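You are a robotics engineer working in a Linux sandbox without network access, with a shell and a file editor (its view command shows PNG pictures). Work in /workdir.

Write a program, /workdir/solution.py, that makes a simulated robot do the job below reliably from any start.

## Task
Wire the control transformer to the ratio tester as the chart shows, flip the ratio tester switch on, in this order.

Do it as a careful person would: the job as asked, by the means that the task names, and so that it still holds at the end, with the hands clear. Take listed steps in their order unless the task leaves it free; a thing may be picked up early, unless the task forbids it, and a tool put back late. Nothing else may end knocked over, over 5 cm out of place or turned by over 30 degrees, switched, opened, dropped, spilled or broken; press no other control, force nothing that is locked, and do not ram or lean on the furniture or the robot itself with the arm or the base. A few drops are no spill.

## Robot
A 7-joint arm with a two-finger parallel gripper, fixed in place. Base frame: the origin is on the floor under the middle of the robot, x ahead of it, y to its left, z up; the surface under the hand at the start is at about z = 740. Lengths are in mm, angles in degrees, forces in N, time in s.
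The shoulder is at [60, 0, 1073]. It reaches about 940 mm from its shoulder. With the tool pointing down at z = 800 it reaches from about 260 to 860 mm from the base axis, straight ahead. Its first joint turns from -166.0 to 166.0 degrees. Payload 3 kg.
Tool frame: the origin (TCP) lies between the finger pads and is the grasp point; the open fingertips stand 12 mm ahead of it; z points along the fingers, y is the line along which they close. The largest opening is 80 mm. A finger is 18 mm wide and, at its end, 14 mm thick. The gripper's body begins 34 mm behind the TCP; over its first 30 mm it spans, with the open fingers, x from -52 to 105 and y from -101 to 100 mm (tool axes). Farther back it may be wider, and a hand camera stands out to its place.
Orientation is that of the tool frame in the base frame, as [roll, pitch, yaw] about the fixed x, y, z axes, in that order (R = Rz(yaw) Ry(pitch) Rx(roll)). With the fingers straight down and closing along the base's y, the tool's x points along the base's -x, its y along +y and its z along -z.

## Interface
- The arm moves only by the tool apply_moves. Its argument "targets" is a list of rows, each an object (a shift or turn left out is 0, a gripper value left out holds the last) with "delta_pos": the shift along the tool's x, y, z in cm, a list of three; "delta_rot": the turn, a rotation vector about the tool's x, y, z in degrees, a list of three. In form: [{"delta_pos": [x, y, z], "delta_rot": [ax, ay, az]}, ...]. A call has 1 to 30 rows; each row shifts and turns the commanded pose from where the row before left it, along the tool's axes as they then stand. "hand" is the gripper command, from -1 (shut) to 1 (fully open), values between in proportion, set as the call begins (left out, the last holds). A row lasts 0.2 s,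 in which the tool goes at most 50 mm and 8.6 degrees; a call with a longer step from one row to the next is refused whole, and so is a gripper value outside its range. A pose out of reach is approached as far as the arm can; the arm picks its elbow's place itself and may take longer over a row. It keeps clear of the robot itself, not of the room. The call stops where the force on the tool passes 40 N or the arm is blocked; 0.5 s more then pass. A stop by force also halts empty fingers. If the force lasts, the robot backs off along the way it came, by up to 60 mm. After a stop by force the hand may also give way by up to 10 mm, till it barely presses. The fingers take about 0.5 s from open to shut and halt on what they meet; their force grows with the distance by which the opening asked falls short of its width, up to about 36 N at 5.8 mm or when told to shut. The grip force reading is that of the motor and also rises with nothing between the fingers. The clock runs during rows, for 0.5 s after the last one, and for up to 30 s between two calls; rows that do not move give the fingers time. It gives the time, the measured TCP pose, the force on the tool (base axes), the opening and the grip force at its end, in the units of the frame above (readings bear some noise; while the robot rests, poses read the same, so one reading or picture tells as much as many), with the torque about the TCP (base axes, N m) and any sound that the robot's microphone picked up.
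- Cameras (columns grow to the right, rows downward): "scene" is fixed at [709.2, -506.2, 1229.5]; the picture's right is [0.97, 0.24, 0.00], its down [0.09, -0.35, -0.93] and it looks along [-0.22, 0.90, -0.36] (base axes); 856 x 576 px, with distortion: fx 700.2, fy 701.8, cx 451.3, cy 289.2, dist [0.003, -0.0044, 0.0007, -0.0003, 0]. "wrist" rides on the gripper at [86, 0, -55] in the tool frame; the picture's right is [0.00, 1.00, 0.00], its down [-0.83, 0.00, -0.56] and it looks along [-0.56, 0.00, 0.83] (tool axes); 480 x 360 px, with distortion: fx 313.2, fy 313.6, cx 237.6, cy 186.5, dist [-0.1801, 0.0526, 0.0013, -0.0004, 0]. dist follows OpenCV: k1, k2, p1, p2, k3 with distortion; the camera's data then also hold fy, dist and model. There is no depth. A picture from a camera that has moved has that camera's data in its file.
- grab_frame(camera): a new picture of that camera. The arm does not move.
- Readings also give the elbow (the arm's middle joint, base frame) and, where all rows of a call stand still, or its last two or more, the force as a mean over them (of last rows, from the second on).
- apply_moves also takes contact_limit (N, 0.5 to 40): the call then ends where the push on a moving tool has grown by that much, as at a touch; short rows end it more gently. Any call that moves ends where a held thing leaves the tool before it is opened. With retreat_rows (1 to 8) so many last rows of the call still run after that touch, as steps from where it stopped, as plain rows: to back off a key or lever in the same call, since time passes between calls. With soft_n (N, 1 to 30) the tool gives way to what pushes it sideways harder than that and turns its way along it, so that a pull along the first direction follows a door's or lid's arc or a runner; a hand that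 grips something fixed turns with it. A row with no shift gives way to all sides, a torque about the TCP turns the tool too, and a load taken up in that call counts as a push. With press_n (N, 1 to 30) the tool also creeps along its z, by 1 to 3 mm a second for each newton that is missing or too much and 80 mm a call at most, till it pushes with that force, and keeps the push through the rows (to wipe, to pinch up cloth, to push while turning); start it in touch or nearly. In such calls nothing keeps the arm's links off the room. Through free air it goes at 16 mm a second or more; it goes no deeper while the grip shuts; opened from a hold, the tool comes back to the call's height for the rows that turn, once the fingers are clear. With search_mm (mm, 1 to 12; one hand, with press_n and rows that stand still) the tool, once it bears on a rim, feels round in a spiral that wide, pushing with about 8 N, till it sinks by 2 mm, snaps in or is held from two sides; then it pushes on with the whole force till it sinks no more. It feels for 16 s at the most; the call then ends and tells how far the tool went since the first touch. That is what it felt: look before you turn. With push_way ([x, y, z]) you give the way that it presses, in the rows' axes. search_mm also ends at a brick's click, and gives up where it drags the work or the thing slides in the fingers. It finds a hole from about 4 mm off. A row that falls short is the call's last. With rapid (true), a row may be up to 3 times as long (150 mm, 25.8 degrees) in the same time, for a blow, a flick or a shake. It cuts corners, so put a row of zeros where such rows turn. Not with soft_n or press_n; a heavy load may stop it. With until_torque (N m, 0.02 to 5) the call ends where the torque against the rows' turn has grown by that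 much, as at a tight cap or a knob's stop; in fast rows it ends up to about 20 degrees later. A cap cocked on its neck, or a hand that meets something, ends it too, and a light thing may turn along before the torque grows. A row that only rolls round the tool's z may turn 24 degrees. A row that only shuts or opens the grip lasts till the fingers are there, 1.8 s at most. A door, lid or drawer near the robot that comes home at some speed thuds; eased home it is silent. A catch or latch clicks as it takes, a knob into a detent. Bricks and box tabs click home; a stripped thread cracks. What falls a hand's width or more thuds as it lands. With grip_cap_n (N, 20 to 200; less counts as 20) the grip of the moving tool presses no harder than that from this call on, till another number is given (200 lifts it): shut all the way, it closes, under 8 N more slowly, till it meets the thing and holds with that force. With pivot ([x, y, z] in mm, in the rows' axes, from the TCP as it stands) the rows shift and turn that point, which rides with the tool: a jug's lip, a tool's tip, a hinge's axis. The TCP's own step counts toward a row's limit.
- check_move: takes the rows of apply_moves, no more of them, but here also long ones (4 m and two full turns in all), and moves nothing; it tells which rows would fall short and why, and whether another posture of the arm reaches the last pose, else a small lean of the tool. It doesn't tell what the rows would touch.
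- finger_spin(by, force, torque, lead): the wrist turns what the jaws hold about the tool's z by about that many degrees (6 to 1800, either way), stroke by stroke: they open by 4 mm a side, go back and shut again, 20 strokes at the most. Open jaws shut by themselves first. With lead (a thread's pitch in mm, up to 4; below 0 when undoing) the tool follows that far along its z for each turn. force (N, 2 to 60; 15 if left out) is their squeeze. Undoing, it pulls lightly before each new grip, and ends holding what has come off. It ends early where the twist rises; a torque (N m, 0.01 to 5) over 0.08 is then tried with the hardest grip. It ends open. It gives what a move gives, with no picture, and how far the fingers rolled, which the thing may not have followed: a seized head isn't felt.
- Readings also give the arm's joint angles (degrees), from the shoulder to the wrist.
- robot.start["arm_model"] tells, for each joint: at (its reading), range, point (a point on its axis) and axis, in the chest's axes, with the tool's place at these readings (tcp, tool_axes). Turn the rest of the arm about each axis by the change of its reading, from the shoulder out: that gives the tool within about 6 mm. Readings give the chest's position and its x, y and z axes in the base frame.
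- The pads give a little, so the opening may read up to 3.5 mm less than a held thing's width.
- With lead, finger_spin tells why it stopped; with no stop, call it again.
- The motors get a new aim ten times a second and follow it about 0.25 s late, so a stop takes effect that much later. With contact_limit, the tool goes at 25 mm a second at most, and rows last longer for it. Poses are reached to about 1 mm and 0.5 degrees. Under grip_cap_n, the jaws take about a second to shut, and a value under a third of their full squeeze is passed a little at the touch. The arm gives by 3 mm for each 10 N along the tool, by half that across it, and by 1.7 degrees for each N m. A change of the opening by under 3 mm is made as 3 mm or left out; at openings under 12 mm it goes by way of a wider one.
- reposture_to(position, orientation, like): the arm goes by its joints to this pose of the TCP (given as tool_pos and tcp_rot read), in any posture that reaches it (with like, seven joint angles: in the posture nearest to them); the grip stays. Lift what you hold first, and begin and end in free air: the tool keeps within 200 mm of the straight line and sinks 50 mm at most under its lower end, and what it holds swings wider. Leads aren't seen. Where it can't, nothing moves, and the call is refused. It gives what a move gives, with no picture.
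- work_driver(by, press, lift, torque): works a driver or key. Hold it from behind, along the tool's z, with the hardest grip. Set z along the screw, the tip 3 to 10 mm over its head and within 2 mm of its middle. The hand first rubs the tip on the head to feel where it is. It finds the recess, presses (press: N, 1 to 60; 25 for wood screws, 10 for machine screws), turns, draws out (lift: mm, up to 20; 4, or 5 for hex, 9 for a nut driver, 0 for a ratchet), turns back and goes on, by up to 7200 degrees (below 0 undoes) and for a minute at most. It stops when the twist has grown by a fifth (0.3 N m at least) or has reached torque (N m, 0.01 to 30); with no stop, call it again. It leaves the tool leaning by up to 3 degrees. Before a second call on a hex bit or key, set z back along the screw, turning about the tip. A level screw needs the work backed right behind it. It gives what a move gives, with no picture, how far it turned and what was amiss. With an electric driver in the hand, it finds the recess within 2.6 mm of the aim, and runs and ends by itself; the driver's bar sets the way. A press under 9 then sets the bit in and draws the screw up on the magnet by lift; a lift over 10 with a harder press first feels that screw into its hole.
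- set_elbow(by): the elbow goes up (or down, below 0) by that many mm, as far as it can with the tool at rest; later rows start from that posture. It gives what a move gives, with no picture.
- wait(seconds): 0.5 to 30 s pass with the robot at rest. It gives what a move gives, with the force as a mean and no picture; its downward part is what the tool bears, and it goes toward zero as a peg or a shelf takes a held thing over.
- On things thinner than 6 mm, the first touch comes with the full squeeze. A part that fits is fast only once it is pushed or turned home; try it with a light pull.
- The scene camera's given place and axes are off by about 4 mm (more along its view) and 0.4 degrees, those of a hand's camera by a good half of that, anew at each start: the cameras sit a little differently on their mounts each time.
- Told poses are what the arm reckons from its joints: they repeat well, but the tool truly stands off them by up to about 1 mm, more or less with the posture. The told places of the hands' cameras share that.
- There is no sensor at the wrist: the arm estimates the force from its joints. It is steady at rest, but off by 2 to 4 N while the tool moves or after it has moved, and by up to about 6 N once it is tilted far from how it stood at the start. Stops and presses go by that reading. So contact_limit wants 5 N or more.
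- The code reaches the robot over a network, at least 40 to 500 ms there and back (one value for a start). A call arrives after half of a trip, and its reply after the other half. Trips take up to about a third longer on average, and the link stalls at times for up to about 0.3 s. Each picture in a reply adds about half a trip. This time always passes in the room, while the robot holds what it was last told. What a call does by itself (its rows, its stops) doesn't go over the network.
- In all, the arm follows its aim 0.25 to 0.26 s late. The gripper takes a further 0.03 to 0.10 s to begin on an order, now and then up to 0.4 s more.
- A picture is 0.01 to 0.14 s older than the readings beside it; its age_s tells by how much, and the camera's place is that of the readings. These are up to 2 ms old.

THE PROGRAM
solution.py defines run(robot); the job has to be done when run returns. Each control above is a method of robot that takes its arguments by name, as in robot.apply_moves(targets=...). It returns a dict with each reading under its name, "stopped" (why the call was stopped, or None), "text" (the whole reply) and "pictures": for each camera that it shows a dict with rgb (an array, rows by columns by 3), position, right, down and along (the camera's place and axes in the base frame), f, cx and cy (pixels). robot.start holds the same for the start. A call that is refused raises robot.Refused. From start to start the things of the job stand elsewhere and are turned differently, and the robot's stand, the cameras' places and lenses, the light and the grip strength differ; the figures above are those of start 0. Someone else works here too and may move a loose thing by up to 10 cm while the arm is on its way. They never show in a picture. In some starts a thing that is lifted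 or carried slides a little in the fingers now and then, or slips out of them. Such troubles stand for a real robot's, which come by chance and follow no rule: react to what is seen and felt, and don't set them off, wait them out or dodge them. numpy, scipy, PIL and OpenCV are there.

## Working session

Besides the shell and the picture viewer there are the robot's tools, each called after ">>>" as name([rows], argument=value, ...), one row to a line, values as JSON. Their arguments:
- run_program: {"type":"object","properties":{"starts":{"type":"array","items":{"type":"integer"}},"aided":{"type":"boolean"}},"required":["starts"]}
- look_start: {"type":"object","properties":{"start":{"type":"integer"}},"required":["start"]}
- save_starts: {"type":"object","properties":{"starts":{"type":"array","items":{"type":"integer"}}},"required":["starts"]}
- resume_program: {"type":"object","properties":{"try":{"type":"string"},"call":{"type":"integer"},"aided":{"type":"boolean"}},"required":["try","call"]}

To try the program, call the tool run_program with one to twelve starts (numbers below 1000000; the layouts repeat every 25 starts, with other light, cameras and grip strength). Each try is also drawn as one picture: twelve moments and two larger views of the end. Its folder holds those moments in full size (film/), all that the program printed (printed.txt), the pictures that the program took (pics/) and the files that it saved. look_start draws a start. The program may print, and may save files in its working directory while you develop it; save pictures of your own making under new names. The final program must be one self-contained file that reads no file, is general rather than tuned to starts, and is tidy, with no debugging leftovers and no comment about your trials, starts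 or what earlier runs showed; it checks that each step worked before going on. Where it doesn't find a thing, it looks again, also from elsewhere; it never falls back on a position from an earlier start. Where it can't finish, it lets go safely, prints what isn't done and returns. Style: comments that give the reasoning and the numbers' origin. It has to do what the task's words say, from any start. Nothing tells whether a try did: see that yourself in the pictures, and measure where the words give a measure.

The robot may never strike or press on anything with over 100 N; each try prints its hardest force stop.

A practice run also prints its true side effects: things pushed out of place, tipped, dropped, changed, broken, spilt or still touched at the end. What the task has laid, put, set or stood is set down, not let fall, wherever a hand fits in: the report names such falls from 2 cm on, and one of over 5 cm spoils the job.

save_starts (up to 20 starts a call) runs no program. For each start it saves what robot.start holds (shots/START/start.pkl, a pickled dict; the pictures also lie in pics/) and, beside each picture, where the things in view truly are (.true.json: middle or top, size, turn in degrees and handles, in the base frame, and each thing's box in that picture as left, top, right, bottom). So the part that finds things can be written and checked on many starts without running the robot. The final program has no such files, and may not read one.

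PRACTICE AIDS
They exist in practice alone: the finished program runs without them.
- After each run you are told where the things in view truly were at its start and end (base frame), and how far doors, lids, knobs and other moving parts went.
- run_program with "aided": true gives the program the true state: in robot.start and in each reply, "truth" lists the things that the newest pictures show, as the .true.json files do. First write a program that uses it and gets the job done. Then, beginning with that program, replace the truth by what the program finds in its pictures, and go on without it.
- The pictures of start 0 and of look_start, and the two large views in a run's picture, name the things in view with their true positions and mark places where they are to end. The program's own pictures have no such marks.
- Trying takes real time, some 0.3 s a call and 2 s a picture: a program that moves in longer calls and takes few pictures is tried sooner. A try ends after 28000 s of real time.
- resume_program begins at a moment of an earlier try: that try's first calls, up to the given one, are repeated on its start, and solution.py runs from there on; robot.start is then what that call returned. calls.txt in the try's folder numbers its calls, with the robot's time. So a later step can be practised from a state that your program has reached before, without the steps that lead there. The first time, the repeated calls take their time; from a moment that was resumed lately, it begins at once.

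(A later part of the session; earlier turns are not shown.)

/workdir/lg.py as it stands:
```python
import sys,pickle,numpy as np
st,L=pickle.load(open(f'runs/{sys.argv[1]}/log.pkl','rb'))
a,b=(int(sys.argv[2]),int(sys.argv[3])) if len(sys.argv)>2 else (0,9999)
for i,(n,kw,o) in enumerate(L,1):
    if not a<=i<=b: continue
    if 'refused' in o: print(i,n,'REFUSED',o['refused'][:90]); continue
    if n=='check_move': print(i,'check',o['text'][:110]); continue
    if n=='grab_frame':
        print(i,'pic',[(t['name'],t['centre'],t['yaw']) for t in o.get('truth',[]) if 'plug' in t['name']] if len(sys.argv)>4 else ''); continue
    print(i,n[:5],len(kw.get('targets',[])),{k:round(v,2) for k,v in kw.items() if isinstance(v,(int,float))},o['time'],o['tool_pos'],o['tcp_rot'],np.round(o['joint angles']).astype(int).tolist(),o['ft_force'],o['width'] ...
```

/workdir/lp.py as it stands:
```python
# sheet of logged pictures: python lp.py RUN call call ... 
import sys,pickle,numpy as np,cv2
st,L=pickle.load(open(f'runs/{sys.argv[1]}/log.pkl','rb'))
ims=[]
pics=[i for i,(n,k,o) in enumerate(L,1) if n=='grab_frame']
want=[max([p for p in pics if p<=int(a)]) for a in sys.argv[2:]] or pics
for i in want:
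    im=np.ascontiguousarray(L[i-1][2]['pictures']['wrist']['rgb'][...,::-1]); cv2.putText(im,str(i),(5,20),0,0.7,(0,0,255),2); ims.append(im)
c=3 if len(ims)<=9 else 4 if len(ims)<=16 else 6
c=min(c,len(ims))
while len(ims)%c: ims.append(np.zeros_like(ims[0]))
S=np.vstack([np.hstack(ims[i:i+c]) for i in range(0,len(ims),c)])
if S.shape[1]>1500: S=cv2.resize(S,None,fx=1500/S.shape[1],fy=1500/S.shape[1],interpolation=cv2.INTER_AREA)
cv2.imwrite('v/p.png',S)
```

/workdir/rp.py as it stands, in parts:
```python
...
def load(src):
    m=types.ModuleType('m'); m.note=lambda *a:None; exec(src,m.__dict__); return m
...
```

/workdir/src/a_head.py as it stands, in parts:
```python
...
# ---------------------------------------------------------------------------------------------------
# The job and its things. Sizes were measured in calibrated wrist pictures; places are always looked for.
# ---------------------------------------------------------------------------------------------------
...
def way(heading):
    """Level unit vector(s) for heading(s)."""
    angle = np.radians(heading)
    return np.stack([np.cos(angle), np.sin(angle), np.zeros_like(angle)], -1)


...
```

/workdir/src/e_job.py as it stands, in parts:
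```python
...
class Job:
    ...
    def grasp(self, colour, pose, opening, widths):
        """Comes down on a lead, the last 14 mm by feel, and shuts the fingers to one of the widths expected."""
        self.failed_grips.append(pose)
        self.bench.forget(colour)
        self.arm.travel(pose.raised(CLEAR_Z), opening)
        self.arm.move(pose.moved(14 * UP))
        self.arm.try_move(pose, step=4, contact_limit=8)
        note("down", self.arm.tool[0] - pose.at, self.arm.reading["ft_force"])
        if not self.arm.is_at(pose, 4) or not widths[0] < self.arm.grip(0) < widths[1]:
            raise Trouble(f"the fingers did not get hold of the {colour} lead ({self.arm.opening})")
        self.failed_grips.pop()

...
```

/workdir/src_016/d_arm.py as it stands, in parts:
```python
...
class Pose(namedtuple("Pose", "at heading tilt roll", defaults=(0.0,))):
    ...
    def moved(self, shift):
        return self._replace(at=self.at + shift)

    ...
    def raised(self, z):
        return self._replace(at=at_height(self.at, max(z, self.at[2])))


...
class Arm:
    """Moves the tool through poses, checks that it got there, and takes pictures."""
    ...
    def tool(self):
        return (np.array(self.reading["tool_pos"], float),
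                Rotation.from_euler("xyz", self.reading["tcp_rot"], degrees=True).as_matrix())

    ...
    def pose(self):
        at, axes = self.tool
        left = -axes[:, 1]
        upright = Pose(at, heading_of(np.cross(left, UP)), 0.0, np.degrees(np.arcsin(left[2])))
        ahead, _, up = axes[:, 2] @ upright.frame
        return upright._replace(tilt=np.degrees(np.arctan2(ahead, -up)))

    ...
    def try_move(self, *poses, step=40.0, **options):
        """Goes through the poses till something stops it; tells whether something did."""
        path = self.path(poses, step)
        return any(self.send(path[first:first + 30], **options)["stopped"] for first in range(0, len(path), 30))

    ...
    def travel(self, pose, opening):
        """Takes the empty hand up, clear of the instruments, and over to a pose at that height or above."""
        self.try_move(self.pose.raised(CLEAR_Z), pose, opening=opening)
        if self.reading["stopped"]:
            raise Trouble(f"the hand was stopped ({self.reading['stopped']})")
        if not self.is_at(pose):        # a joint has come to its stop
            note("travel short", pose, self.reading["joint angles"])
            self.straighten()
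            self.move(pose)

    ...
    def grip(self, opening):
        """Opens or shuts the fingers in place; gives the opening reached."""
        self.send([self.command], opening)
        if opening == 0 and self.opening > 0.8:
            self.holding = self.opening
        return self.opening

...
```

```bash
cd /workdir && cat > mkexp.sh <<'EOF'
#!/bin/sh
cd /workdir; cat src/a_head.py src/b_view.py src/c_bench.py src/d_arm.py src/e_job.py > solution.py; cat >> solution.py <<'EOT'
np.set_printoptions(precision=1, suppress=True, linewidth=200)
def note(*a): print(*a)
_N=[0]
def snap(arm, tag):
    p=arm.robot.grab_frame(camera="wrist")["pictures"]["wrist"]["rgb"][...,::-1].copy(); r=arm.reading
    cv2.putText(p,tag,(5,20),0,0.6,(0,0,255),2); cv2.imwrite(f"x{_N[0]:02d}.png",p); _N[0]+=1
    print(tag,np.int32(r['tool_pos']),r['ft_force'],r['width'],(r['stopped'] or '')[:40],np.int32(r['joint angles']))
EOT
cat $1 >> solution.py; python -m py_compile solution.py
EOF
chmod +x mkexp.sh
cat > xs.py <<'EOF'
import sys,glob,cv2,numpy as np
d=sorted(glob.glob('runs/*'))[-1] if len(sys.argv)<2 else sys.argv[1]
ims=[cv2.imread(f) for f in sorted(glob.glob(d+'/x*.png'))]
c=3 if len(ims)<=9 else 4
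while len(ims)%c: ims.append(0*ims[0])
S=np.vstack([np.hstack(ims[i:i+c]) for i in range(0,len(ims),c)])
if S.shape[1]>1500: S=cv2.resize(S,None,fx=1500/S.shape[1],fy=1500/S.shape[1],interpolation=cv2.INTER_AREA)
cv2.imwrite('v/p.png',S); print(d)
EOF
cat > exp2.py <<'EOF'
def run(robot):
    arm=Arm(robot); snap(arm,'stopped')
    arm.grip(24); snap(arm,'open')
    for z in (790,810,830):
        arm.try_move(arm.pose.raised(z),contact_limit=10); snap(arm,f'z{z}')
    arm.grip(60); snap(arm,'60')
    arm.grip(0); snap(arm,'0')
    arm.grip(30); snap(arm,'30')
    arm.try_move(arm.pose.raised(870),contact_limit=10); snap(arm,'870')
EOF
./mkexp.sh exp2.py
```

```text
(no output)
```

>>> resume_program(try="017_start73", call=345)

```text
start 73: the program ran to its end; ended at 500 s after 17 calls; force stops 0; side effects: ratio black lead is still touched; picture: runs/018_start73/film.png
truly, at the start (base frame, mm): red test lead middle [482.0, 148.0, 742.0]; red plug middle [589.0, 235.0, 746.0], turned -61.0 degrees; red plug middle [613.0, 191.0, 746.0], turned -61.0 degrees; black test lead middle [165.0, 655.0, 744.0]; black plug middle [220.0, 786.0, 746.0], turned -33.0 degrees; black plug middle [257.0, 753.0, 746.0], turned -34.0 degrees; yellow test lead middle [778.0, 78.0, 742.0]; yellow plug middle [847.0, 197.0, 746.0], turned -40.0 degrees; yellow plug middle [885.0, 165.0, 746.0], turned -40.0 degrees; blue test lead middle [182.0, 616.0, 744.0]; blue plug middle [305.0, 676.0, 746.0], turned -74.0 degrees; blue plug middle [319.0, 627.0, 746.0], turned -67.0 degrees; ratio tester switch middle [467.0, 495.0, 862.0], turned to -25.0 degrees (shut -25.0, open 25.0)
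truly, at the end (base frame, mm): red test lead middle [368.0, 387.0, 763.0]; red plug middle [348.0, 538.0, 790.0], turned -44.0 degrees; black test lead middle [353.0, 402.0, 833.0]; black plug middle [376.0, 510.0, 791.0], turned -44.0 degrees; black plug middle [320.0, 477.0, 757.0], turned 8.0 degrees; yellow test lead middle [778.0, 78.0, 742.0]; yellow plug middle [885.0, 165.0, 746.0], turned -40.0 degrees; blue test lead middle [435.0, 353.0, 812.0]; blue plug middle [433.0, 454.0, 790.0], turned -44.0 degrees; control transformer middle [636.0, 396.0, 802.0], turned -44.0 degrees
truly, parts that move: ratio tester switch turns from -25 (shut) to 25 (open) degrees: -25 at the start, -25 to -25 on the way, -25 at the end
stopped [314 415 769] [0.7, 8.0, 1.2] 5.1 stopped in row 3: the force on the tool  [  35   30   11  135  -83    0 -114]
open [315 416 770] [-0.1, 2.3, -1.3] 23.5  [  34   30   11  135  -82    0 -115]
z790 [313 414 787] [0.2, 3.6, -1.4] 23.5  [  30   26   16  138  -74    2 -124]
z810 [313 413 808] [0.9, 5.0, -2.8] 23.5  [  25   23   22  141  -66    4 -131]
z830 [313 412 828] [0.8, 4.0, -3.3] 23.5  [  18   20   29  143  -57    6 -139]
60 [313 412 828] [-0.3, 4.1, -2.4] 59.5  [  18   20   29  143  -57    6 -140]
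0 [313 412 829] [0.0, 1.3, -0.3] 2.7  [  18   20   30  144  -57    6 -140]
30 [313 412 828] [-0.1, 1.8, -0.8] 29.9  [  18   20   30  143  -57    6 -140]
870 [313 413 868] [1.7, 5.3, -5.8] 29.9  [   3   14   47  147  -40   10 -154]
```

```bash
cd /workdir && python xs.py runs/018_start73
```

```text
runs/018_start73
```

View /workdir/v/p.png

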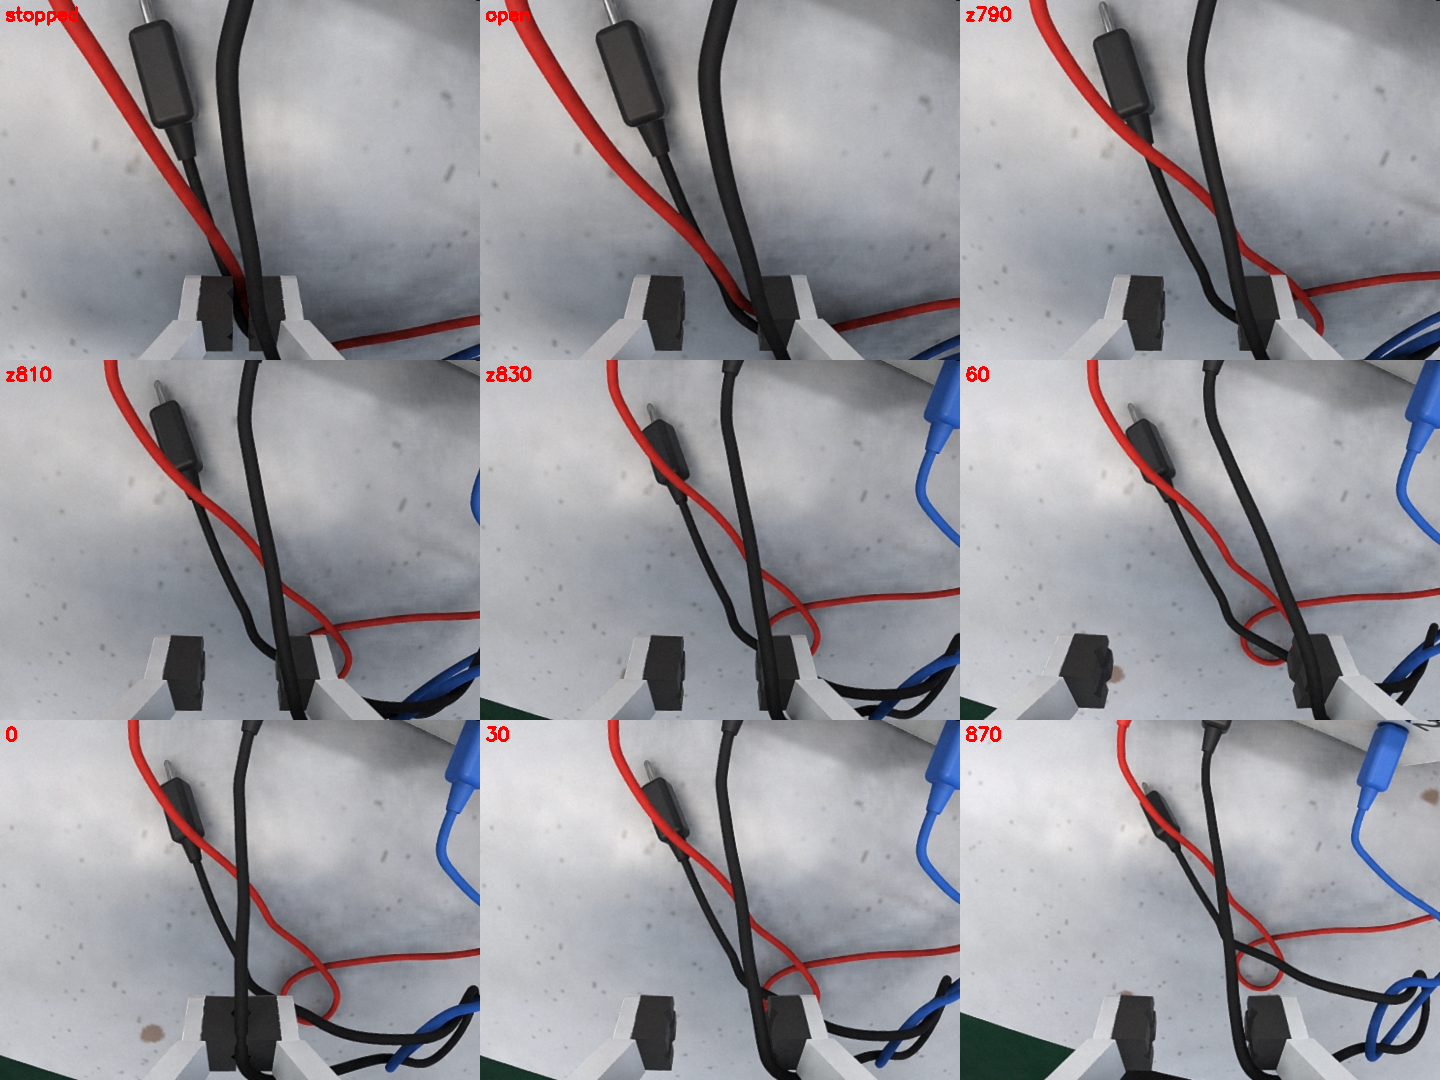

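```bash
cd /workdir && cat > exp2.py <<'EOF'
def run(robot):
    arm=Arm(robot)
    arm.grip(24); arm.try_move(arm.pose.raised(830),contact_limit=10)
    arm.grip(80); snap(arm,'80')
    p=arm.pose; left=way(p.heading+90)
    arm.try_move(p.moved(-30*left),contact_limit=10); snap(arm,'right30')
    arm.try_move(p.moved(-60*left),contact_limit=10); snap(arm,'right60')
    arm.try_move(p,contact_limit=10); snap(arm,'back')
    arm.try_move(p._replace(roll=-30),contact_limit=10); snap(arm,'roll-30')
    arm.try_move(p._replace(roll=30),contact_limit=10); snap(arm,'roll+30')
    arm.try_move(p._replace(heading=p.heading+40),contact_limit=10); snap(arm,'yaw+40')
    arm.try_move(p._replace(heading=p.heading-40),contact_limit=10); snap(arm,'yaw-40')
    arm.try_move(p.raised(870),contact_limit=10); snap(arm,'870')
EOF
./mkexp.sh exp2.py
```

```text
(no output)
```

>>> resume_program(try="017_start73", call=345)

```text
start 73: the program ran to its end; ended at 512 s after 20 calls; force stops 0; side effects: none; picture: runs/019_start73/film.png
truly, at the start (base frame, mm): red test lead middle [482.0, 148.0, 742.0]; red plug middle [589.0, 235.0, 746.0], turned -61.0 degrees; red plug middle [613.0, 191.0, 746.0], turned -61.0 degrees; black test lead middle [165.0, 655.0, 744.0]; black plug middle [220.0, 786.0, 746.0], turned -33.0 degrees; black plug middle [257.0, 753.0, 746.0], turned -34.0 degrees; yellow test lead middle [778.0, 78.0, 742.0]; yellow plug middle [847.0, 197.0, 746.0], turned -40.0 degrees; yellow plug middle [885.0, 165.0, 746.0], turned -40.0 degrees; blue test lead middle [182.0, 616.0, 744.0]; blue plug middle [305.0, 676.0, 746.0], turned -74.0 degrees; blue plug middle [319.0, 627.0, 746.0], turned -67.0 degrees; ratio tester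 switch middle [467.0, 495.0, 862.0], turned to -25.0 degrees (shut -25.0, open 25.0)
truly, at the end (base frame, mm): red test lead middle [369.0, 390.0, 759.0]; red plug middle [348.0, 538.0, 790.0], turned -44.0 degrees; black test lead middle [358.0, 386.0, 761.0]; black plug middle [376.0, 510.0, 790.0], turned -44.0 degrees; black plug middle [305.0, 492.0, 746.0], turned 12.0 degrees; yellow test lead middle [778.0, 78.0, 742.0]; yellow plug middle [885.0, 165.0, 746.0], turned -40.0 degrees; blue test lead middle [439.0, 349.0, 769.0]; blue plug middle [433.0, 454.0, 790.0], turned -44.0 degrees; control transformer middle [636.0, 396.0, 802.0], turned -44.0 degrees
truly, parts that move: ratio tester switch turns from -25 (shut) to 25 (open) degrees: -25 at the start, -25 to -25 on the way, -25 at the end
80 [314 414 828] [1.0, 1.6, -2.8] 79.6  [  19   20   29  143  -58    6 -139]
right30 [340 399 826] [-2.0, 2.5, -1.5] 79.6  [  14   21   30  143  -56    6 -145]
right60 [366 385 827] [0.0, 0.3, 1.4] 79.6  [   8   22   32  142  -54    6 -150]
back [314 414 827] [0.1, 2.1, 0.0] 79.6  [  18   20   29  143  -58    6 -138]
roll-30 [314 414 828] [-1.3, 2.5, -0.9] 79.6  [  40   17   21  139  -83   34 -111]
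roll+30 [314 414 828] [-0.3, 1.3, 0.3] 79.6  [ -22   48   61  143  -35   13 -173]
yaw+40 [314 415 827] [-0.5, 0.3, -1.5] 79.6  [ -10   35   56  141  -56   18 -189]
yaw-40 [314 415 827] [1.8, 0.8, 0.3] 79.6  [ 25  19  28 141 -63  17 -90]
870 [314 414 869] [0.5, 1.0, -0.6] 79.6  [   1   15   49  146  -45   11 -150]
```

```bash
cd /workdir && python xs.py
```

```text
runs/019_start73
```

View /workdir/v/p.png

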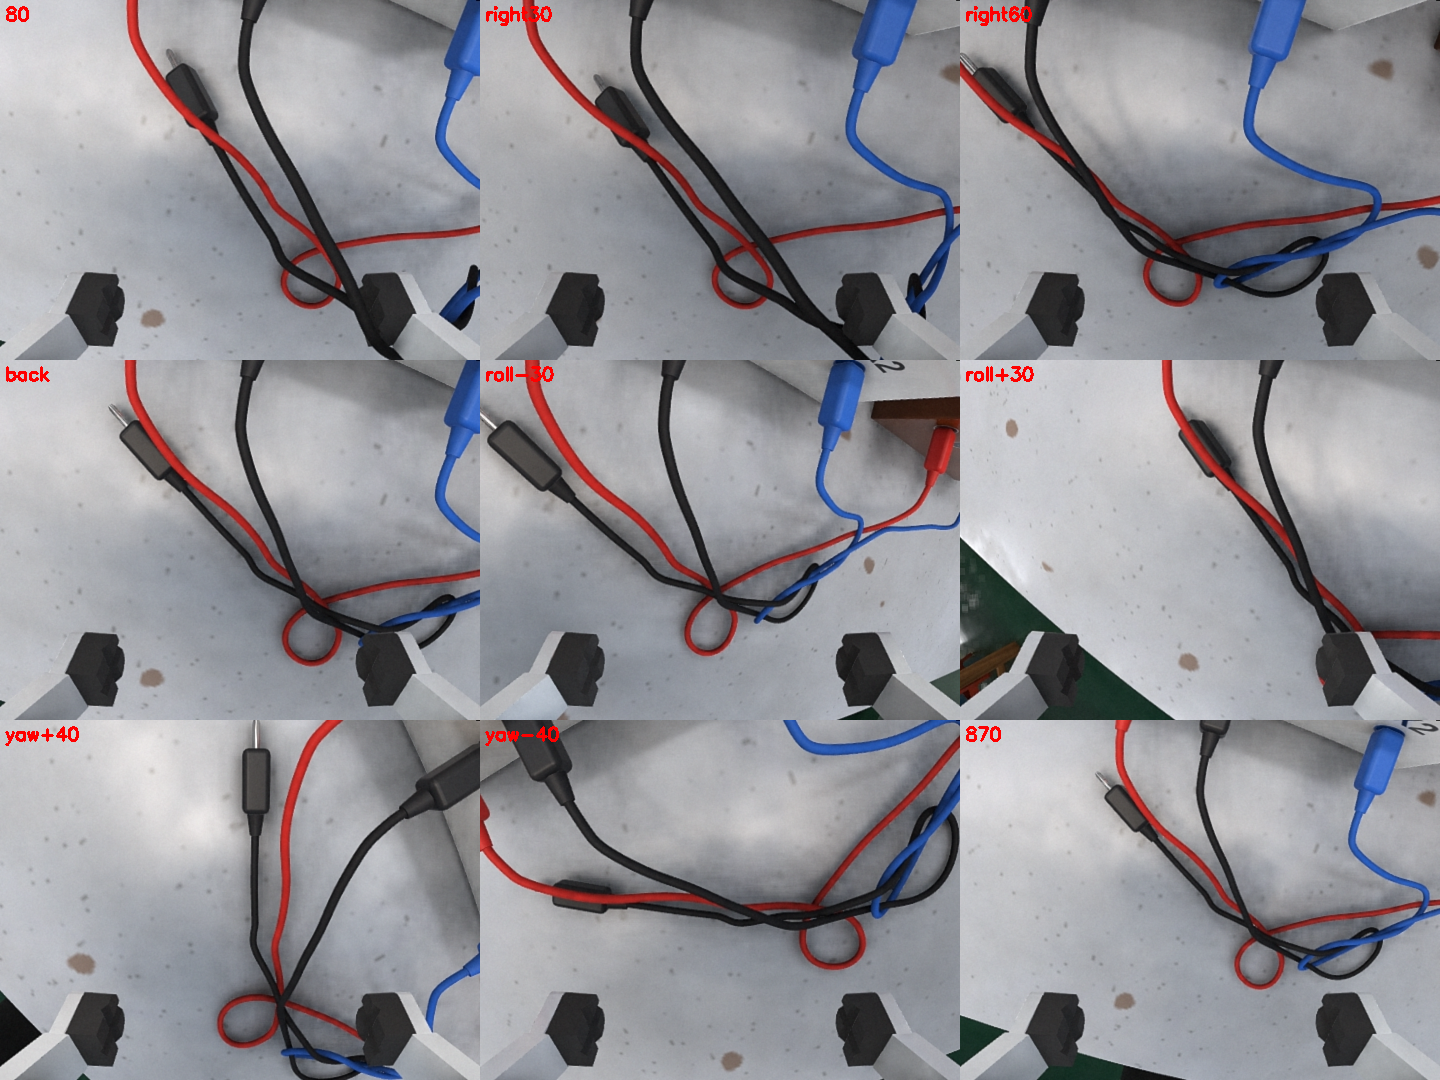

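```bash
cd /workdir && for s in 74 69 71; do echo == $s; grep -v -E "push|probe|sockets|roll|nose|tails|lever" runs/017_start$s/notes.txt | cut -c1-185 | head -42; done
```

```text
== 74
[9|13s] instruments [505.1 540.3  44.8] [594.8 334.4  31.9]
[30|35s] fetch red [736.5 188.5   6. ] 0
[34|40s] down [ 0.4 -0.7  0.2] [-0.4, -1.9, 2.1]
[63|87s] fetch red [698.8 238.8 351. ] 1
[68|98s] down [ 0.5  0.2 -0. ] [0.2, -0.1, -0.5]
[69|99s] pinched P([698.8 238.8 759.8] h531 t28 r0) 12.20
[74|99s] lay down [630.6 115.5  -9. ]
[89|130s] straightened 600 -45 [11.5, 13.7, 0.5, 113.0, -0.5, 53.4, -134.6]
[93|132s] fetch red [627.8 116.  314. ] 0
[97|137s] down [-0.1  0.4 -0.7] [-1.7, -1.5, 0.1]
[133|203s] fetch blue [449.5 756.2  26. ] 2
[136|203s] pull P([409.7 737.4 754.2] h386 t15 r0) P([274.9 671.7 754.2] h386 t15 r0) [314.5 691.   26. ]
[139|210s] down [1.5 0.2 0.2] [1.8, -0.5, 2.0]
[140|211s] pinched cable 2.30
[155|232s] fetch blue [347.8 661.  352. ] 0
[159|237s] down [-0.9 -0.1 -0.5] [0.5, -1.0, 0.8]
[185|278s] fetch blue [389.5 755.   69. ] 0
[189|283s] down [-0.4  0.6  0.6] [2.0, -1.4, -0.8]
[238|352s] fetch black [586.2 753.  301. ] 2
[238|352s] TROUBLE the black lead can't be reached pull_out<fetch<connect<work [443 554 890] [  74   46  -32   81 -142  -31  -20] [1.5, -0.6, -0.5]
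[242|356s] travel short P([548.1 305.3 970. ] h212 t0 r0) [74.5, 46.2, -27.7, 78.3, -163.2, -32.9, 10.9]
[245|363s] straightened 600 -45 [48.9, 13.8, 5.3, 112.8, -1.5, 53.6, -134.0]
[268|395s] unconfirmed black [583.2 757.8 304. ]
[280|405s] unconfirmed black [517. 879. 248.]
[292|416s] unconfirmed black [594.5 727.5 290. ]
[304|426s] unconfirmed black [517.  880.5 246. ]
[304|426s] TROUBLE the black lead can't be reached pull_out<fetch<connect<work [455 771 889] [  53   62   15   58  -26   31 -161] [0.9, -2.2, -0.6]
[331|462s] unconfirmed black [582.  759.8 306. ]
[343|472s] unconfirmed black [516.8 880.  246. ]
[355|483s] unconfirmed black [594.2 728.5 291. ]
[367|493s] unconfirmed black [517.  880.2 246. ]
[367|493s] TROUBLE the black lead can't be reached pull_out<fetch<connect<work [455 771 889] [  56   61   11   59  -21   30 -163] [0.6, -0.6, 1.0]
[393|526s] fetch yellow [906.2 174.   12. ] 0
[397|532s] down [ 0.4  0.5 -0.1] [0.0, -0.5, 0.5]
[423|580s] fetch yellow [818.  177.5 334. ] 0
[427|585s] down [-0.5 -0.2 -0.1] [0.2, -1.3, 1.4]
[453|642s] unconfirmed black [580.8 759.  310. ]
[465|653s] unconfirmed black [517.  877.2 252. ]
[477|665s] unconfirmed black [594.2 727.5 290. ]
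[489|675s] unconfirmed black [517.  880.2 246. ]
[489|675s] TROUBLE the black lead can't be reached pull_out<fetch<connect<work [455 771 889] [  56   61   10   59  -20   30 -163] [0.5, -2.0, -0.9]
[508|697s] fetch black [327.2 590.5  24. ] 1
== 69
[9|10s] instruments [434.2 540.9  44.7] [573.8 317.5  37.8]
[30|35s] fetch blue [310.  647.5  50. ] 0
[34|40s] down [0.8 0.7 0.1] [1.5, -0.1, 1.1]
[61|82s] fetch blue [272.2 676.   81. ] 0
[65|88s] down [-0.2  0.1 -0.2] [0.3, -0.5, 1.2]
[213|169s] fetch red [796.8 302.8  66. ] 2
[567|169s] TROUBLE the red lead can't be reached pull_out<fetch<connect<work [680 258 889] [  44   47  -35   82 -136  -31  -25] [-0.7, 0.2, -0.6]
[571|244s] travel short P([530.4 283.8 970. ] h218 t0 r0) [41.6, 46.2, -25.6, 77.6, -163.3, -33.0, 8.1]
[574|249s] straightened 600 -45 [46.4, 41.9, -27.0, 90.8, -126.8, -22.5, -17.0]
[576|251s] TROUBLE the hand was stopped (short of its aim) move<travel<face<refind_transformer [613 342 899] [  59   46  -35   81 -161  -33   47] [0.6, -0.4, 0.7]
[580|255s] travel short P([530.4 283.8 970. ] h218 t0 r0) [59.6, 46.0, -35.6, 81.9, -162.0, -33.1, 48.4]
[583|262s] straightened 600 -45 [28.0, 13.7, 4.2, 113.1, -1.6, 53.2, -134.0]
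[606|290s] fetch red [796.5 303.2  67. ] 0
[610|295s] down [-0.5 -0.2 -0.4] [-0.5, -0.4, 2.2]
[636|343s] fetch red [776.8 269.5  14. ] 0
[640|349s] down [ 0.2  0.1 -0.1] [-0.1, 1.1, 0.6]
[666|414s] straightened 600 -45 [55.1, 13.8, 2.9, 113.0, -1.1, 53.2, -134.1]
[680|427s] fetch black [293.  769.8  42. ] 0
[684|433s] down [-0.2  0.4 -0.1] [0.4, -0.3, 1.6]
[710|477s] fetch black [245.2 775.5  82. ] 0
[714|482s] down [-0.1  0.2 -0.2] [-0.8, -0.1, 1.2]
[746|540s] fetch yellow [865.5 133.5  40. ] 1
[750|547s] down [ 1.  -1.6  7.7] [-0.3, 0.4, 0.5]
[750|547s] TROUBLE the fingers did not get hold of the yellow lead (24.1) grasp<shift_plug<fetch<connect [866 131 766] [ -12   77   39   53  -39   47 -200] [-0.3, 0.4, 0.5]
[773|573s] fetch yellow [865.2 133.2  41. ] 1
[777|583s] down [0.  0.7 7.7] [0.3, 0.3, -0.4]
[777|583s] TROUBLE the fingers did not get hold of the yellow lead (24.1) grasp<shift_plug<fetch<connect [865 133 766] [  0  70  13  55  -5  42 -33] [0.3, 0.3, -0.4]
[796|601s] fetch yellow [865.  133.2  42. ] 1
[802|608s] down [ 0.2 -0.3  5.2] [-0.6, 0.8, 0.8]
[802|608s] TROUBLE the fingers did not get hold of the yellow lead (36.3) grasp<shift_plug<fetch<connect [865 132 764] [  -7   73   29   57  -38   42 -167] [-0.6, 0.8, 0.8]
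[822|630s] fetch yellow [885.5  95.   41. ] 0
[826|635s] down [ 0.3 -0.4 -0.5] [0.3, -1.3, 1.7]
[855|688s] fetch yellow [718.5  85.8 347. ] 0
[859|692s] down [ 0.6 -0.3 -0.4] [-0.1, -0.1, 0.3]
[891|768s] end
== 71
[9|9s] instruments [364.2 471.   44.6] [510.8 305.4  33.1]
[30|31s] fetch blue [226.5 694.2  71. ] 0
[34|36s] down [-0.4  0.1 -0.4] [-0.6, 0.2, 0.9]
[169|90s] fetch blue [281.5 677.   92. ] 2
[179|90s] pull P([297.8 418.2 755.1] h427 t28 r0) P([299.9 358.3 755.1] h427 t28 r0) [282.8 617.5  92.3]
[182|98s] down [ 0.8 -0.5  0.4] [-0.4, 1.2, 2.4]
[183|99s] pinched cable 1.60
[199|121s] straightened 600 -45 [59.0, 13.7, 2.7, 113.1, -0.7, 53.1, -134.8]
[203|124s] fetch blue [289. 615.  90.] 1
[207|131s] down [ 0.3 -0.7 -0.4] [0.7, 1.3, 0.6]
[208|132s] pinched P([289.  615.  758.9] h120 t-15 r0) 12.20
[210|132s] lay down [167.2 627.9  90.3]
[226|151s] fetch blue [167.  628.2 115. ] 0
[230|156s] down [-0.3  0.5 -0.4] [-0.2, 0.6, 0.1]
[275|224s] straightened 600 -45 [15.1, 13.8, 0.8, 112.8, 0.0, 53.5, -135.3]
[280|229s] fetch red [756.8 235.2  76. ] 0
[285|234s] down [ 0.  -0.8 -0.2] [0.0, 0.0, 1.0]
[312|282s] fetch red [719.8  99.5  -3. ] 0
[316|286s] down [ 0.1 -0.1  0.7] [1.1, 0.6, 1.9]
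[341|347s] straightened 600 -45 [80.7, 13.7, 3.3, 113.0, -1.0, 53.4, -134.2]
[356|361s] travel short P([ 44.7 610.3 890. ] h16 t30 r0) [70.3, 28.0, 28.9, 113.6, -58.3, 53.1, -58.4]
[359|366s] straightened 600 -45 [87.6, 13.8, 3.8, 113.0, -1.3, 53.3, -134.1]
[362|368s] fetch black [ 85.2 623.8  17. ] 0
[366|373s] down [-0.3 -0.5 -0.3] [-0.6, 0.2, 0.3]
[446|424s] straightened 600 -45 [72.6, 13.6, 1.0, 113.2, -0.4, 53.1, -134.6]
[450|426s] fetch black [ 76.5 668.5 104. ] 0
[454|431s] down [-0.4 -0.4  0.4] [-0.1, 1.7, 0.7]
[484|485s] straightened 600 -45 [24.8, 13.8, 1.8, 112.9, -0.2, 53.6, -135.1]
[489|487s] fetch yellow [696.2 135.8  17. ] 1
[493|496s] down [2.2 0.4 8.1] [1.3, 0.7, 1.8]
[493|496s] TROUBLE the fingers did not get hold of the yellow lead (30.0) grasp<shift_plug<fetch<connect [698 136 765] [ 45  53 -36  99  43  42 -45] [1.3, 0.7, 1.8]
[517|522s] straightened 600 -45 [10.9, 13.8, 0.7, 112.8, 0.0, 53.6, -135.2]
[522|524s] fetch yellow [695.8 135.5  19. ] 1
[526|529s] down [ 1.2 -0.9  8.3] [1.3, 0.8, 2.0]
[526|529s] TROUBLE the fingers did not get hold of the yellow lead (30.4) grasp<shift_plug<fetch<connect [697 134 765] [  -6   46   19  101  -23   36 -187] [1.3, 0.8, 2.0]
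[549|551s] fetch yellow [696.  134.5  19. ] 1
[553|559s] down [ 0.1 -1.  -0.5] [1.0, 1.8, -1.0]
[554|560s] pinched P([696.  134.5 757. ] h244 t0 r0) 15.20
[556|560s] lay down [715.7 157.6  23.5]
[574|579s] fetch yellow [723. 162.  13.] 0
[578|584s] down [-0.7  0.3  0. ] [-0.1, 0.3, 0.8]
[579|589s] TROUBLE the fingers did not get hold of the yellow lead (15.6) grasp<take<fetch<connect [715 160 756] [  14   46    0  111    0   -2 -179] [-0.1, 0.2, 0.9]
```

View /workdir/runs/017_start74/film.png

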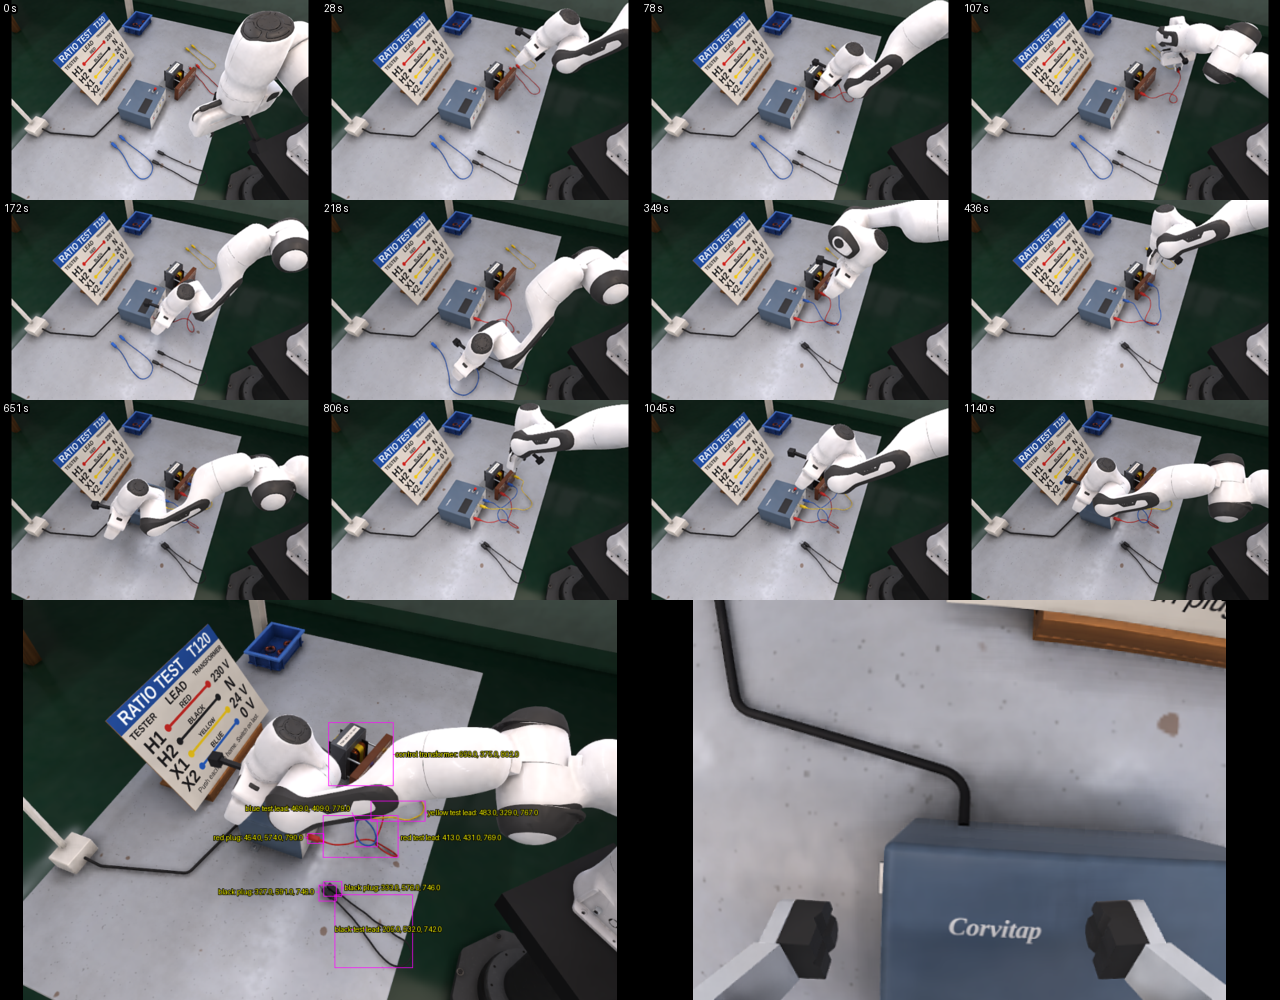

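```bash
cd /workdir && python lp.py 017_start74 238 508 520 && cp v/p.png v/a.png && python lp.py 017_start69 213 746 796 && cp v/p.png v/b.png && python lp.py 017_start71 169 489 574 && cp v/p.png v/c.png && grep -v -E "push|probe|sockets|roll|nose|tails|lever" runs/017_start71/notes.txt | cut -c1-150 | tail -17; python lp.py 017_start71 600 640 680; python -c "
import cv2,numpy as np
cv2.imwrite('v/p.png',np.vstack([cv2.imread(f'v/{n}.png') for n in 'abcp']))"
python - <<'EOF'
import json,glob,numpy as np
for d in sorted(glob.glob('/workdir/shots/*'),key=lambda d:int(d.split('/')[-1])):
    T={}
    for f in glob.glob(d+'/pics/*.true.json')+glob.glob(d+'/*.true.json'):
        for t in json.load(open(f)) if isinstance(json.load(open(f)),list) else json.load(open(f)).get('things',[]):
            T.setdefault(t['name'],[]).append(t)
    if d.endswith('/0'): print({k:v[0] for k,v in T.items()}.keys(), T.get('black plug',[None])[0])
EOF
```

```text
[600|614s] TROUBLE the fingers did not get hold of the yellow lead (32.0) grasp<take<fetch<connect [714 163 768] [  38   48  -21  110   19    3 -162] 
[608|629s] straightened 600 -45 [33.5, 13.7, 1.1, 113.0, -0.7, 53.2, -134.2]
[620|634s] fetch yellow [720.5 163.2   9. ] 1
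[625|646s] down [ 0.4  0.2 -0.2] [1.3, 1.4, 0.1]
[626|651s] pinched P([720.5 163.2 757. ] h189 t0 r0) 15.60
[628|651s] lay down [630.5 101.6   9. ]
[652|677s] fetch yellow [601.5  86.   10. ] 1
[656|686s] down [0.2 0.1 0.2] [0.7, 0.0, 2.2]
[657|687s] pinched P([601.5  86.  757. ] h205 t0 r0) 12.40
[659|687s] lay down [531.3  59.8  17.2]
[678|713s] straightened 600 -45 [11.1, 13.7, 0.8, 113.0, -0.1, 53.2, -134.8]
[682|716s] fetch yellow [614. 108.   0.] 0
[686|720s] down [-0.3  0.   0.1] [-0.8, 0.1, 1.9]
[711|760s] straightened 600 -45 [6.2, 13.7, 1.5, 113.1, -0.5, 53.1, -134.8]
[715|762s] fetch yellow [548.5  49.  350. ] 0
[719|767s] down [-0.5 -0.2 -0.2] [-0.2, 0.0, 0.5]
[750|831s] end
dict_keys(['red test lead', 'red plug', 'black test lead', 'black plug', 'yellow test lead', 'yellow plug', 'blue test lead', 'blue plug', 'ratio tester switch']) {'name': 'black plug', 'centre': [183.0, 702.0, 746.0], 'size': [13.0, 13.0, 54.0], 'yaw': -61.0, 'tilt': 90, 'foot_top_z': [740.0, 753.0]}
```

View /workdir/v/p.png

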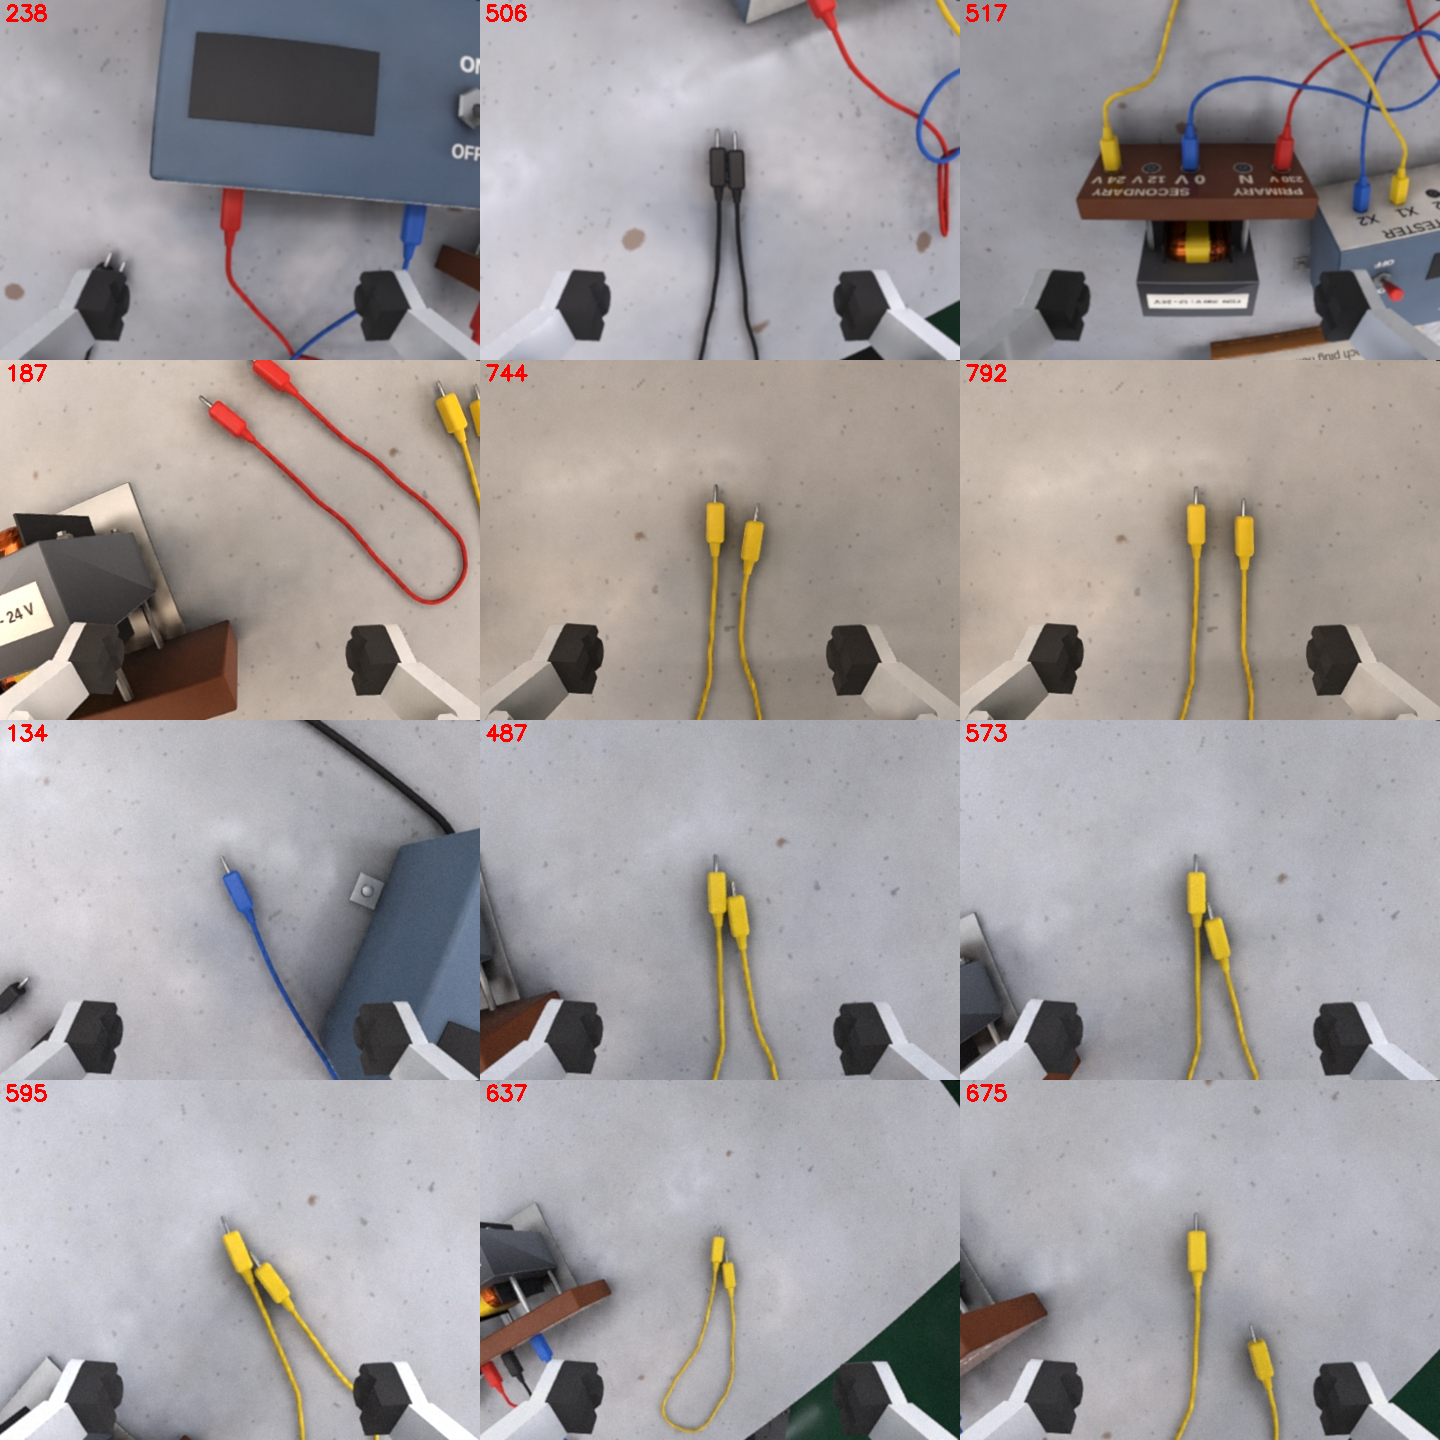

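```bash
cd /workdir && python lg.py 017_start69 88 215 | grep -v check | cut -c1-170; python lg.py 017_start69 568 584 | cut -c1-200; python - <<'EOF'
import pickle
st,L=pickle.load(open('/workdir/runs/017_start69/log.pkl','rb'))
print(st['arm_model']['range']); print(L[573][2]['text'][:600]); print(L[573][1])
EOF
```

```text
89 apply 6 {'hand': 1.0} 139.5 [495.7, 262.6, 1029.8] [179.7, -30.0, 25.6] [99, 15, -76, 118, -153, -31, -18] [-0.5, -0.3, 0.3] 79.5  
90 pic 
92 apply 7 {'hand': 1.0} 142.6 [328.9, 428.6, 1030.5] [-179.9, -30.0, 52.3] [129, 16, -82, 119, -147, -32, -24] [-0.8, -0.4, 0.9] 79.5  
93 pic 
98 apply 6 {'hand': 1.0} 145.9 [165.8, 530.2, 1031.1] [179.9, -30.2, 73.2] [130, 17, -60, 110, -153, -33, -18] [-0.8, -1.4, -0.4] 79.5  
99 pic 
177 apply 12 {'hand': 1.0} 164.9 [531.4, 287.1, 1029.7] [-179.9, -30.0, 26.1] [73, 17, -49, 107, -158, -33, -13] [-0.8, 0.1, -0.6] 79.5  
178 pic 
186 apply 7 {'hand': 1.0} 169.0 [680.7, 258.2, 889.5] [179.9, -29.9, 17.4] [44, 47, -36, 82, -136, -32, -26] [-0.7, 0.2, -0.6] 79.5  
187 pic 
568 apply 1 {'hand': 1.0} 241.4 [680.3, 258.5, 889.4] [179.9, -29.9, 17.4] [44, 47, -36, 83, -136, -32, -26] [0.6, 0.1, -0.5] 79.5  
569 apply 1 {'contact_limit': 14.0} 242.3 [680.3, 258.5, 889.4] [179.9, -29.9, 17.4] [44, 47, -36, 83, -136, -32, -26] [0.6, 0.2, -0.7] 79.5  
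570 apply 1 {} 243.2 [680.3, 258.9, 890.3] [179.9, -29.9, 17.4] [44, 47, -36, 83, -136, -32, -26] [1.9, 0.7, -0.3] 79.5  
571 apply 25 {'hand': 1.0} 244.5 [671.7, 260.2, 894.6] [-179.9, -28.0, 7.5] [42, 46, -26, 78, -163, -33, 8] [0.2, 0.1, -2.8] 79.5  
572 apply 1 {} 245.4 [671.7, 260.2, 894.5] [-179.9, -28.0, 7.6] [42, 46, -26, 78, -163, -33, 8] [0.4, 0.1, -2.8] 79.5  
573 apply 6 {} 246.3 [661.0, 256.1, 899.2] [-179.7, -27.1, 8.0] [42, 44, -25, 81, -163, -33, 7] [0.2, 0.3, -1.4] 79.5  
574 repos 0 {} 248.6 [632.8, 357.4, 882.1] [-161.7, -30.1, -1.7] [46, 42, -27, 91, -127, -22, -17] [1.3, 0.2, 0.5] 79.5 the force on the tool passed its limit at 40 N (the readings are from after the 
575 apply 23 {} 250.4 [614.0, 343.7, 897.6] [-164.8, -25.1, -24.5] [58, 46, -34, 81, -162, -33, 47] [-0.1, -0.7, 0.1] 79.5  
576 apply 19 {} 251.2 [613.0, 342.7, 899.1] [-164.9, -25.1, -25.4] [59, 46, -35, 81, -162, -33, 48] [0.6, -0.4, 0.7] 79.5  
577 apply 1 {'hand': 1.0} 252.1 [613.0, 342.7, 899.2] [-164.9, -25.1, -25.4] [59, 46, -35, 81, -162, -33, 48] [0.6, -0.4, 0.8] 79.5  
578 apply 1 {'contact_limit': 14.0} 253.0 [613.0, 342.7, 899.2] [-164.9, -25.1, -25.4] [59, 46, -35, 81, -162, -33, 48] [0.6, -0.5, 0.8] 79.5  
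579 apply 1 {} 253.9 [613.0, 342.7, 899.2] [-164.9, -25.1, -25.4] [59, 46, -35, 81, -162, -33, 48] [0.5, -0.5, 0.8] 79.5  
580 apply 20 {'hand': 1.0} 255.0 [610.7, 342.1, 901.4] [-164.8, -25.1, -25.9] [60, 46, -36, 82, -162, -33, 48] [0.9, 0.2, -1.6] 79.5  
581 apply 1 {} 255.9 [610.8, 342.0, 901.2] [-164.9, -25.1, -25.9] [60, 46, -36, 82, -162, -33, 48] [1.0, 0.2, -1.6] 79.5  
582 apply 5 {} 256.8 [609.6, 341.0, 902.1] [-164.9, -25.1, -25.9] [60, 46, -36, 82, -162, -33, 48] [1.0, 0.4, -0.6] 79.5  
583 repos 0 {} 262.5 [569.6, 316.9, 990.1] [179.8, -0.3, -13.0] [28, 14, 4, 113, -2, 53, -134] [-1.2, -0.6, -0.8] 79.5  
584 apply 19 {} 267.1 [530.1, 283.1, 969.2] [179.8, -0.2, -142.5] [35, 8, -4, 125, 1, 48, -7] [1.7, -0.9, -0.5] 79.5  
[[-164.0, 164.0], [-99.0, 99.0], [-164.0, 164.0], [6.0, 174.0], [-164.0, 164.0], [-33.0, 179.0], [-209.0, 119.0]]
time: 248.6
tool_pos: [632.8, 357.4, 882.1]
tcp_rot: [-161.7, -30.1, -1.7]
ft_force: [1.3, 0.2, 0.5]
ft_torque: [0.06, 0.26, 0.02]
width: 79.5
finger_force: 0.1
joint angles: [46.4, 41.9, -27.0, 90.8, -126.8, -22.5, -17.0]
elbow: [270.3, 167.0, 1259.1]
chest position: [-0.0, -0.0, 1073.2]
chest axes: [[1.0, 0.0, 0.0], [0.0, 1.0, 0.0], [0.0, 0.0, 1.0]]
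stops so far: 1, the hardest at 40 N
stopped: the force on the tool passed its limit at 40 N (the readings are from after the stop); the commanded pose is now the measured one
{'position': [612.1246045318202, 234.85829998231094, 990.0], 'like': [23.043538609811705, 15, 0, 120, 0, 45, -135.0], 'orientation': [180.0, 0.0, -21.956461390188295]}
```

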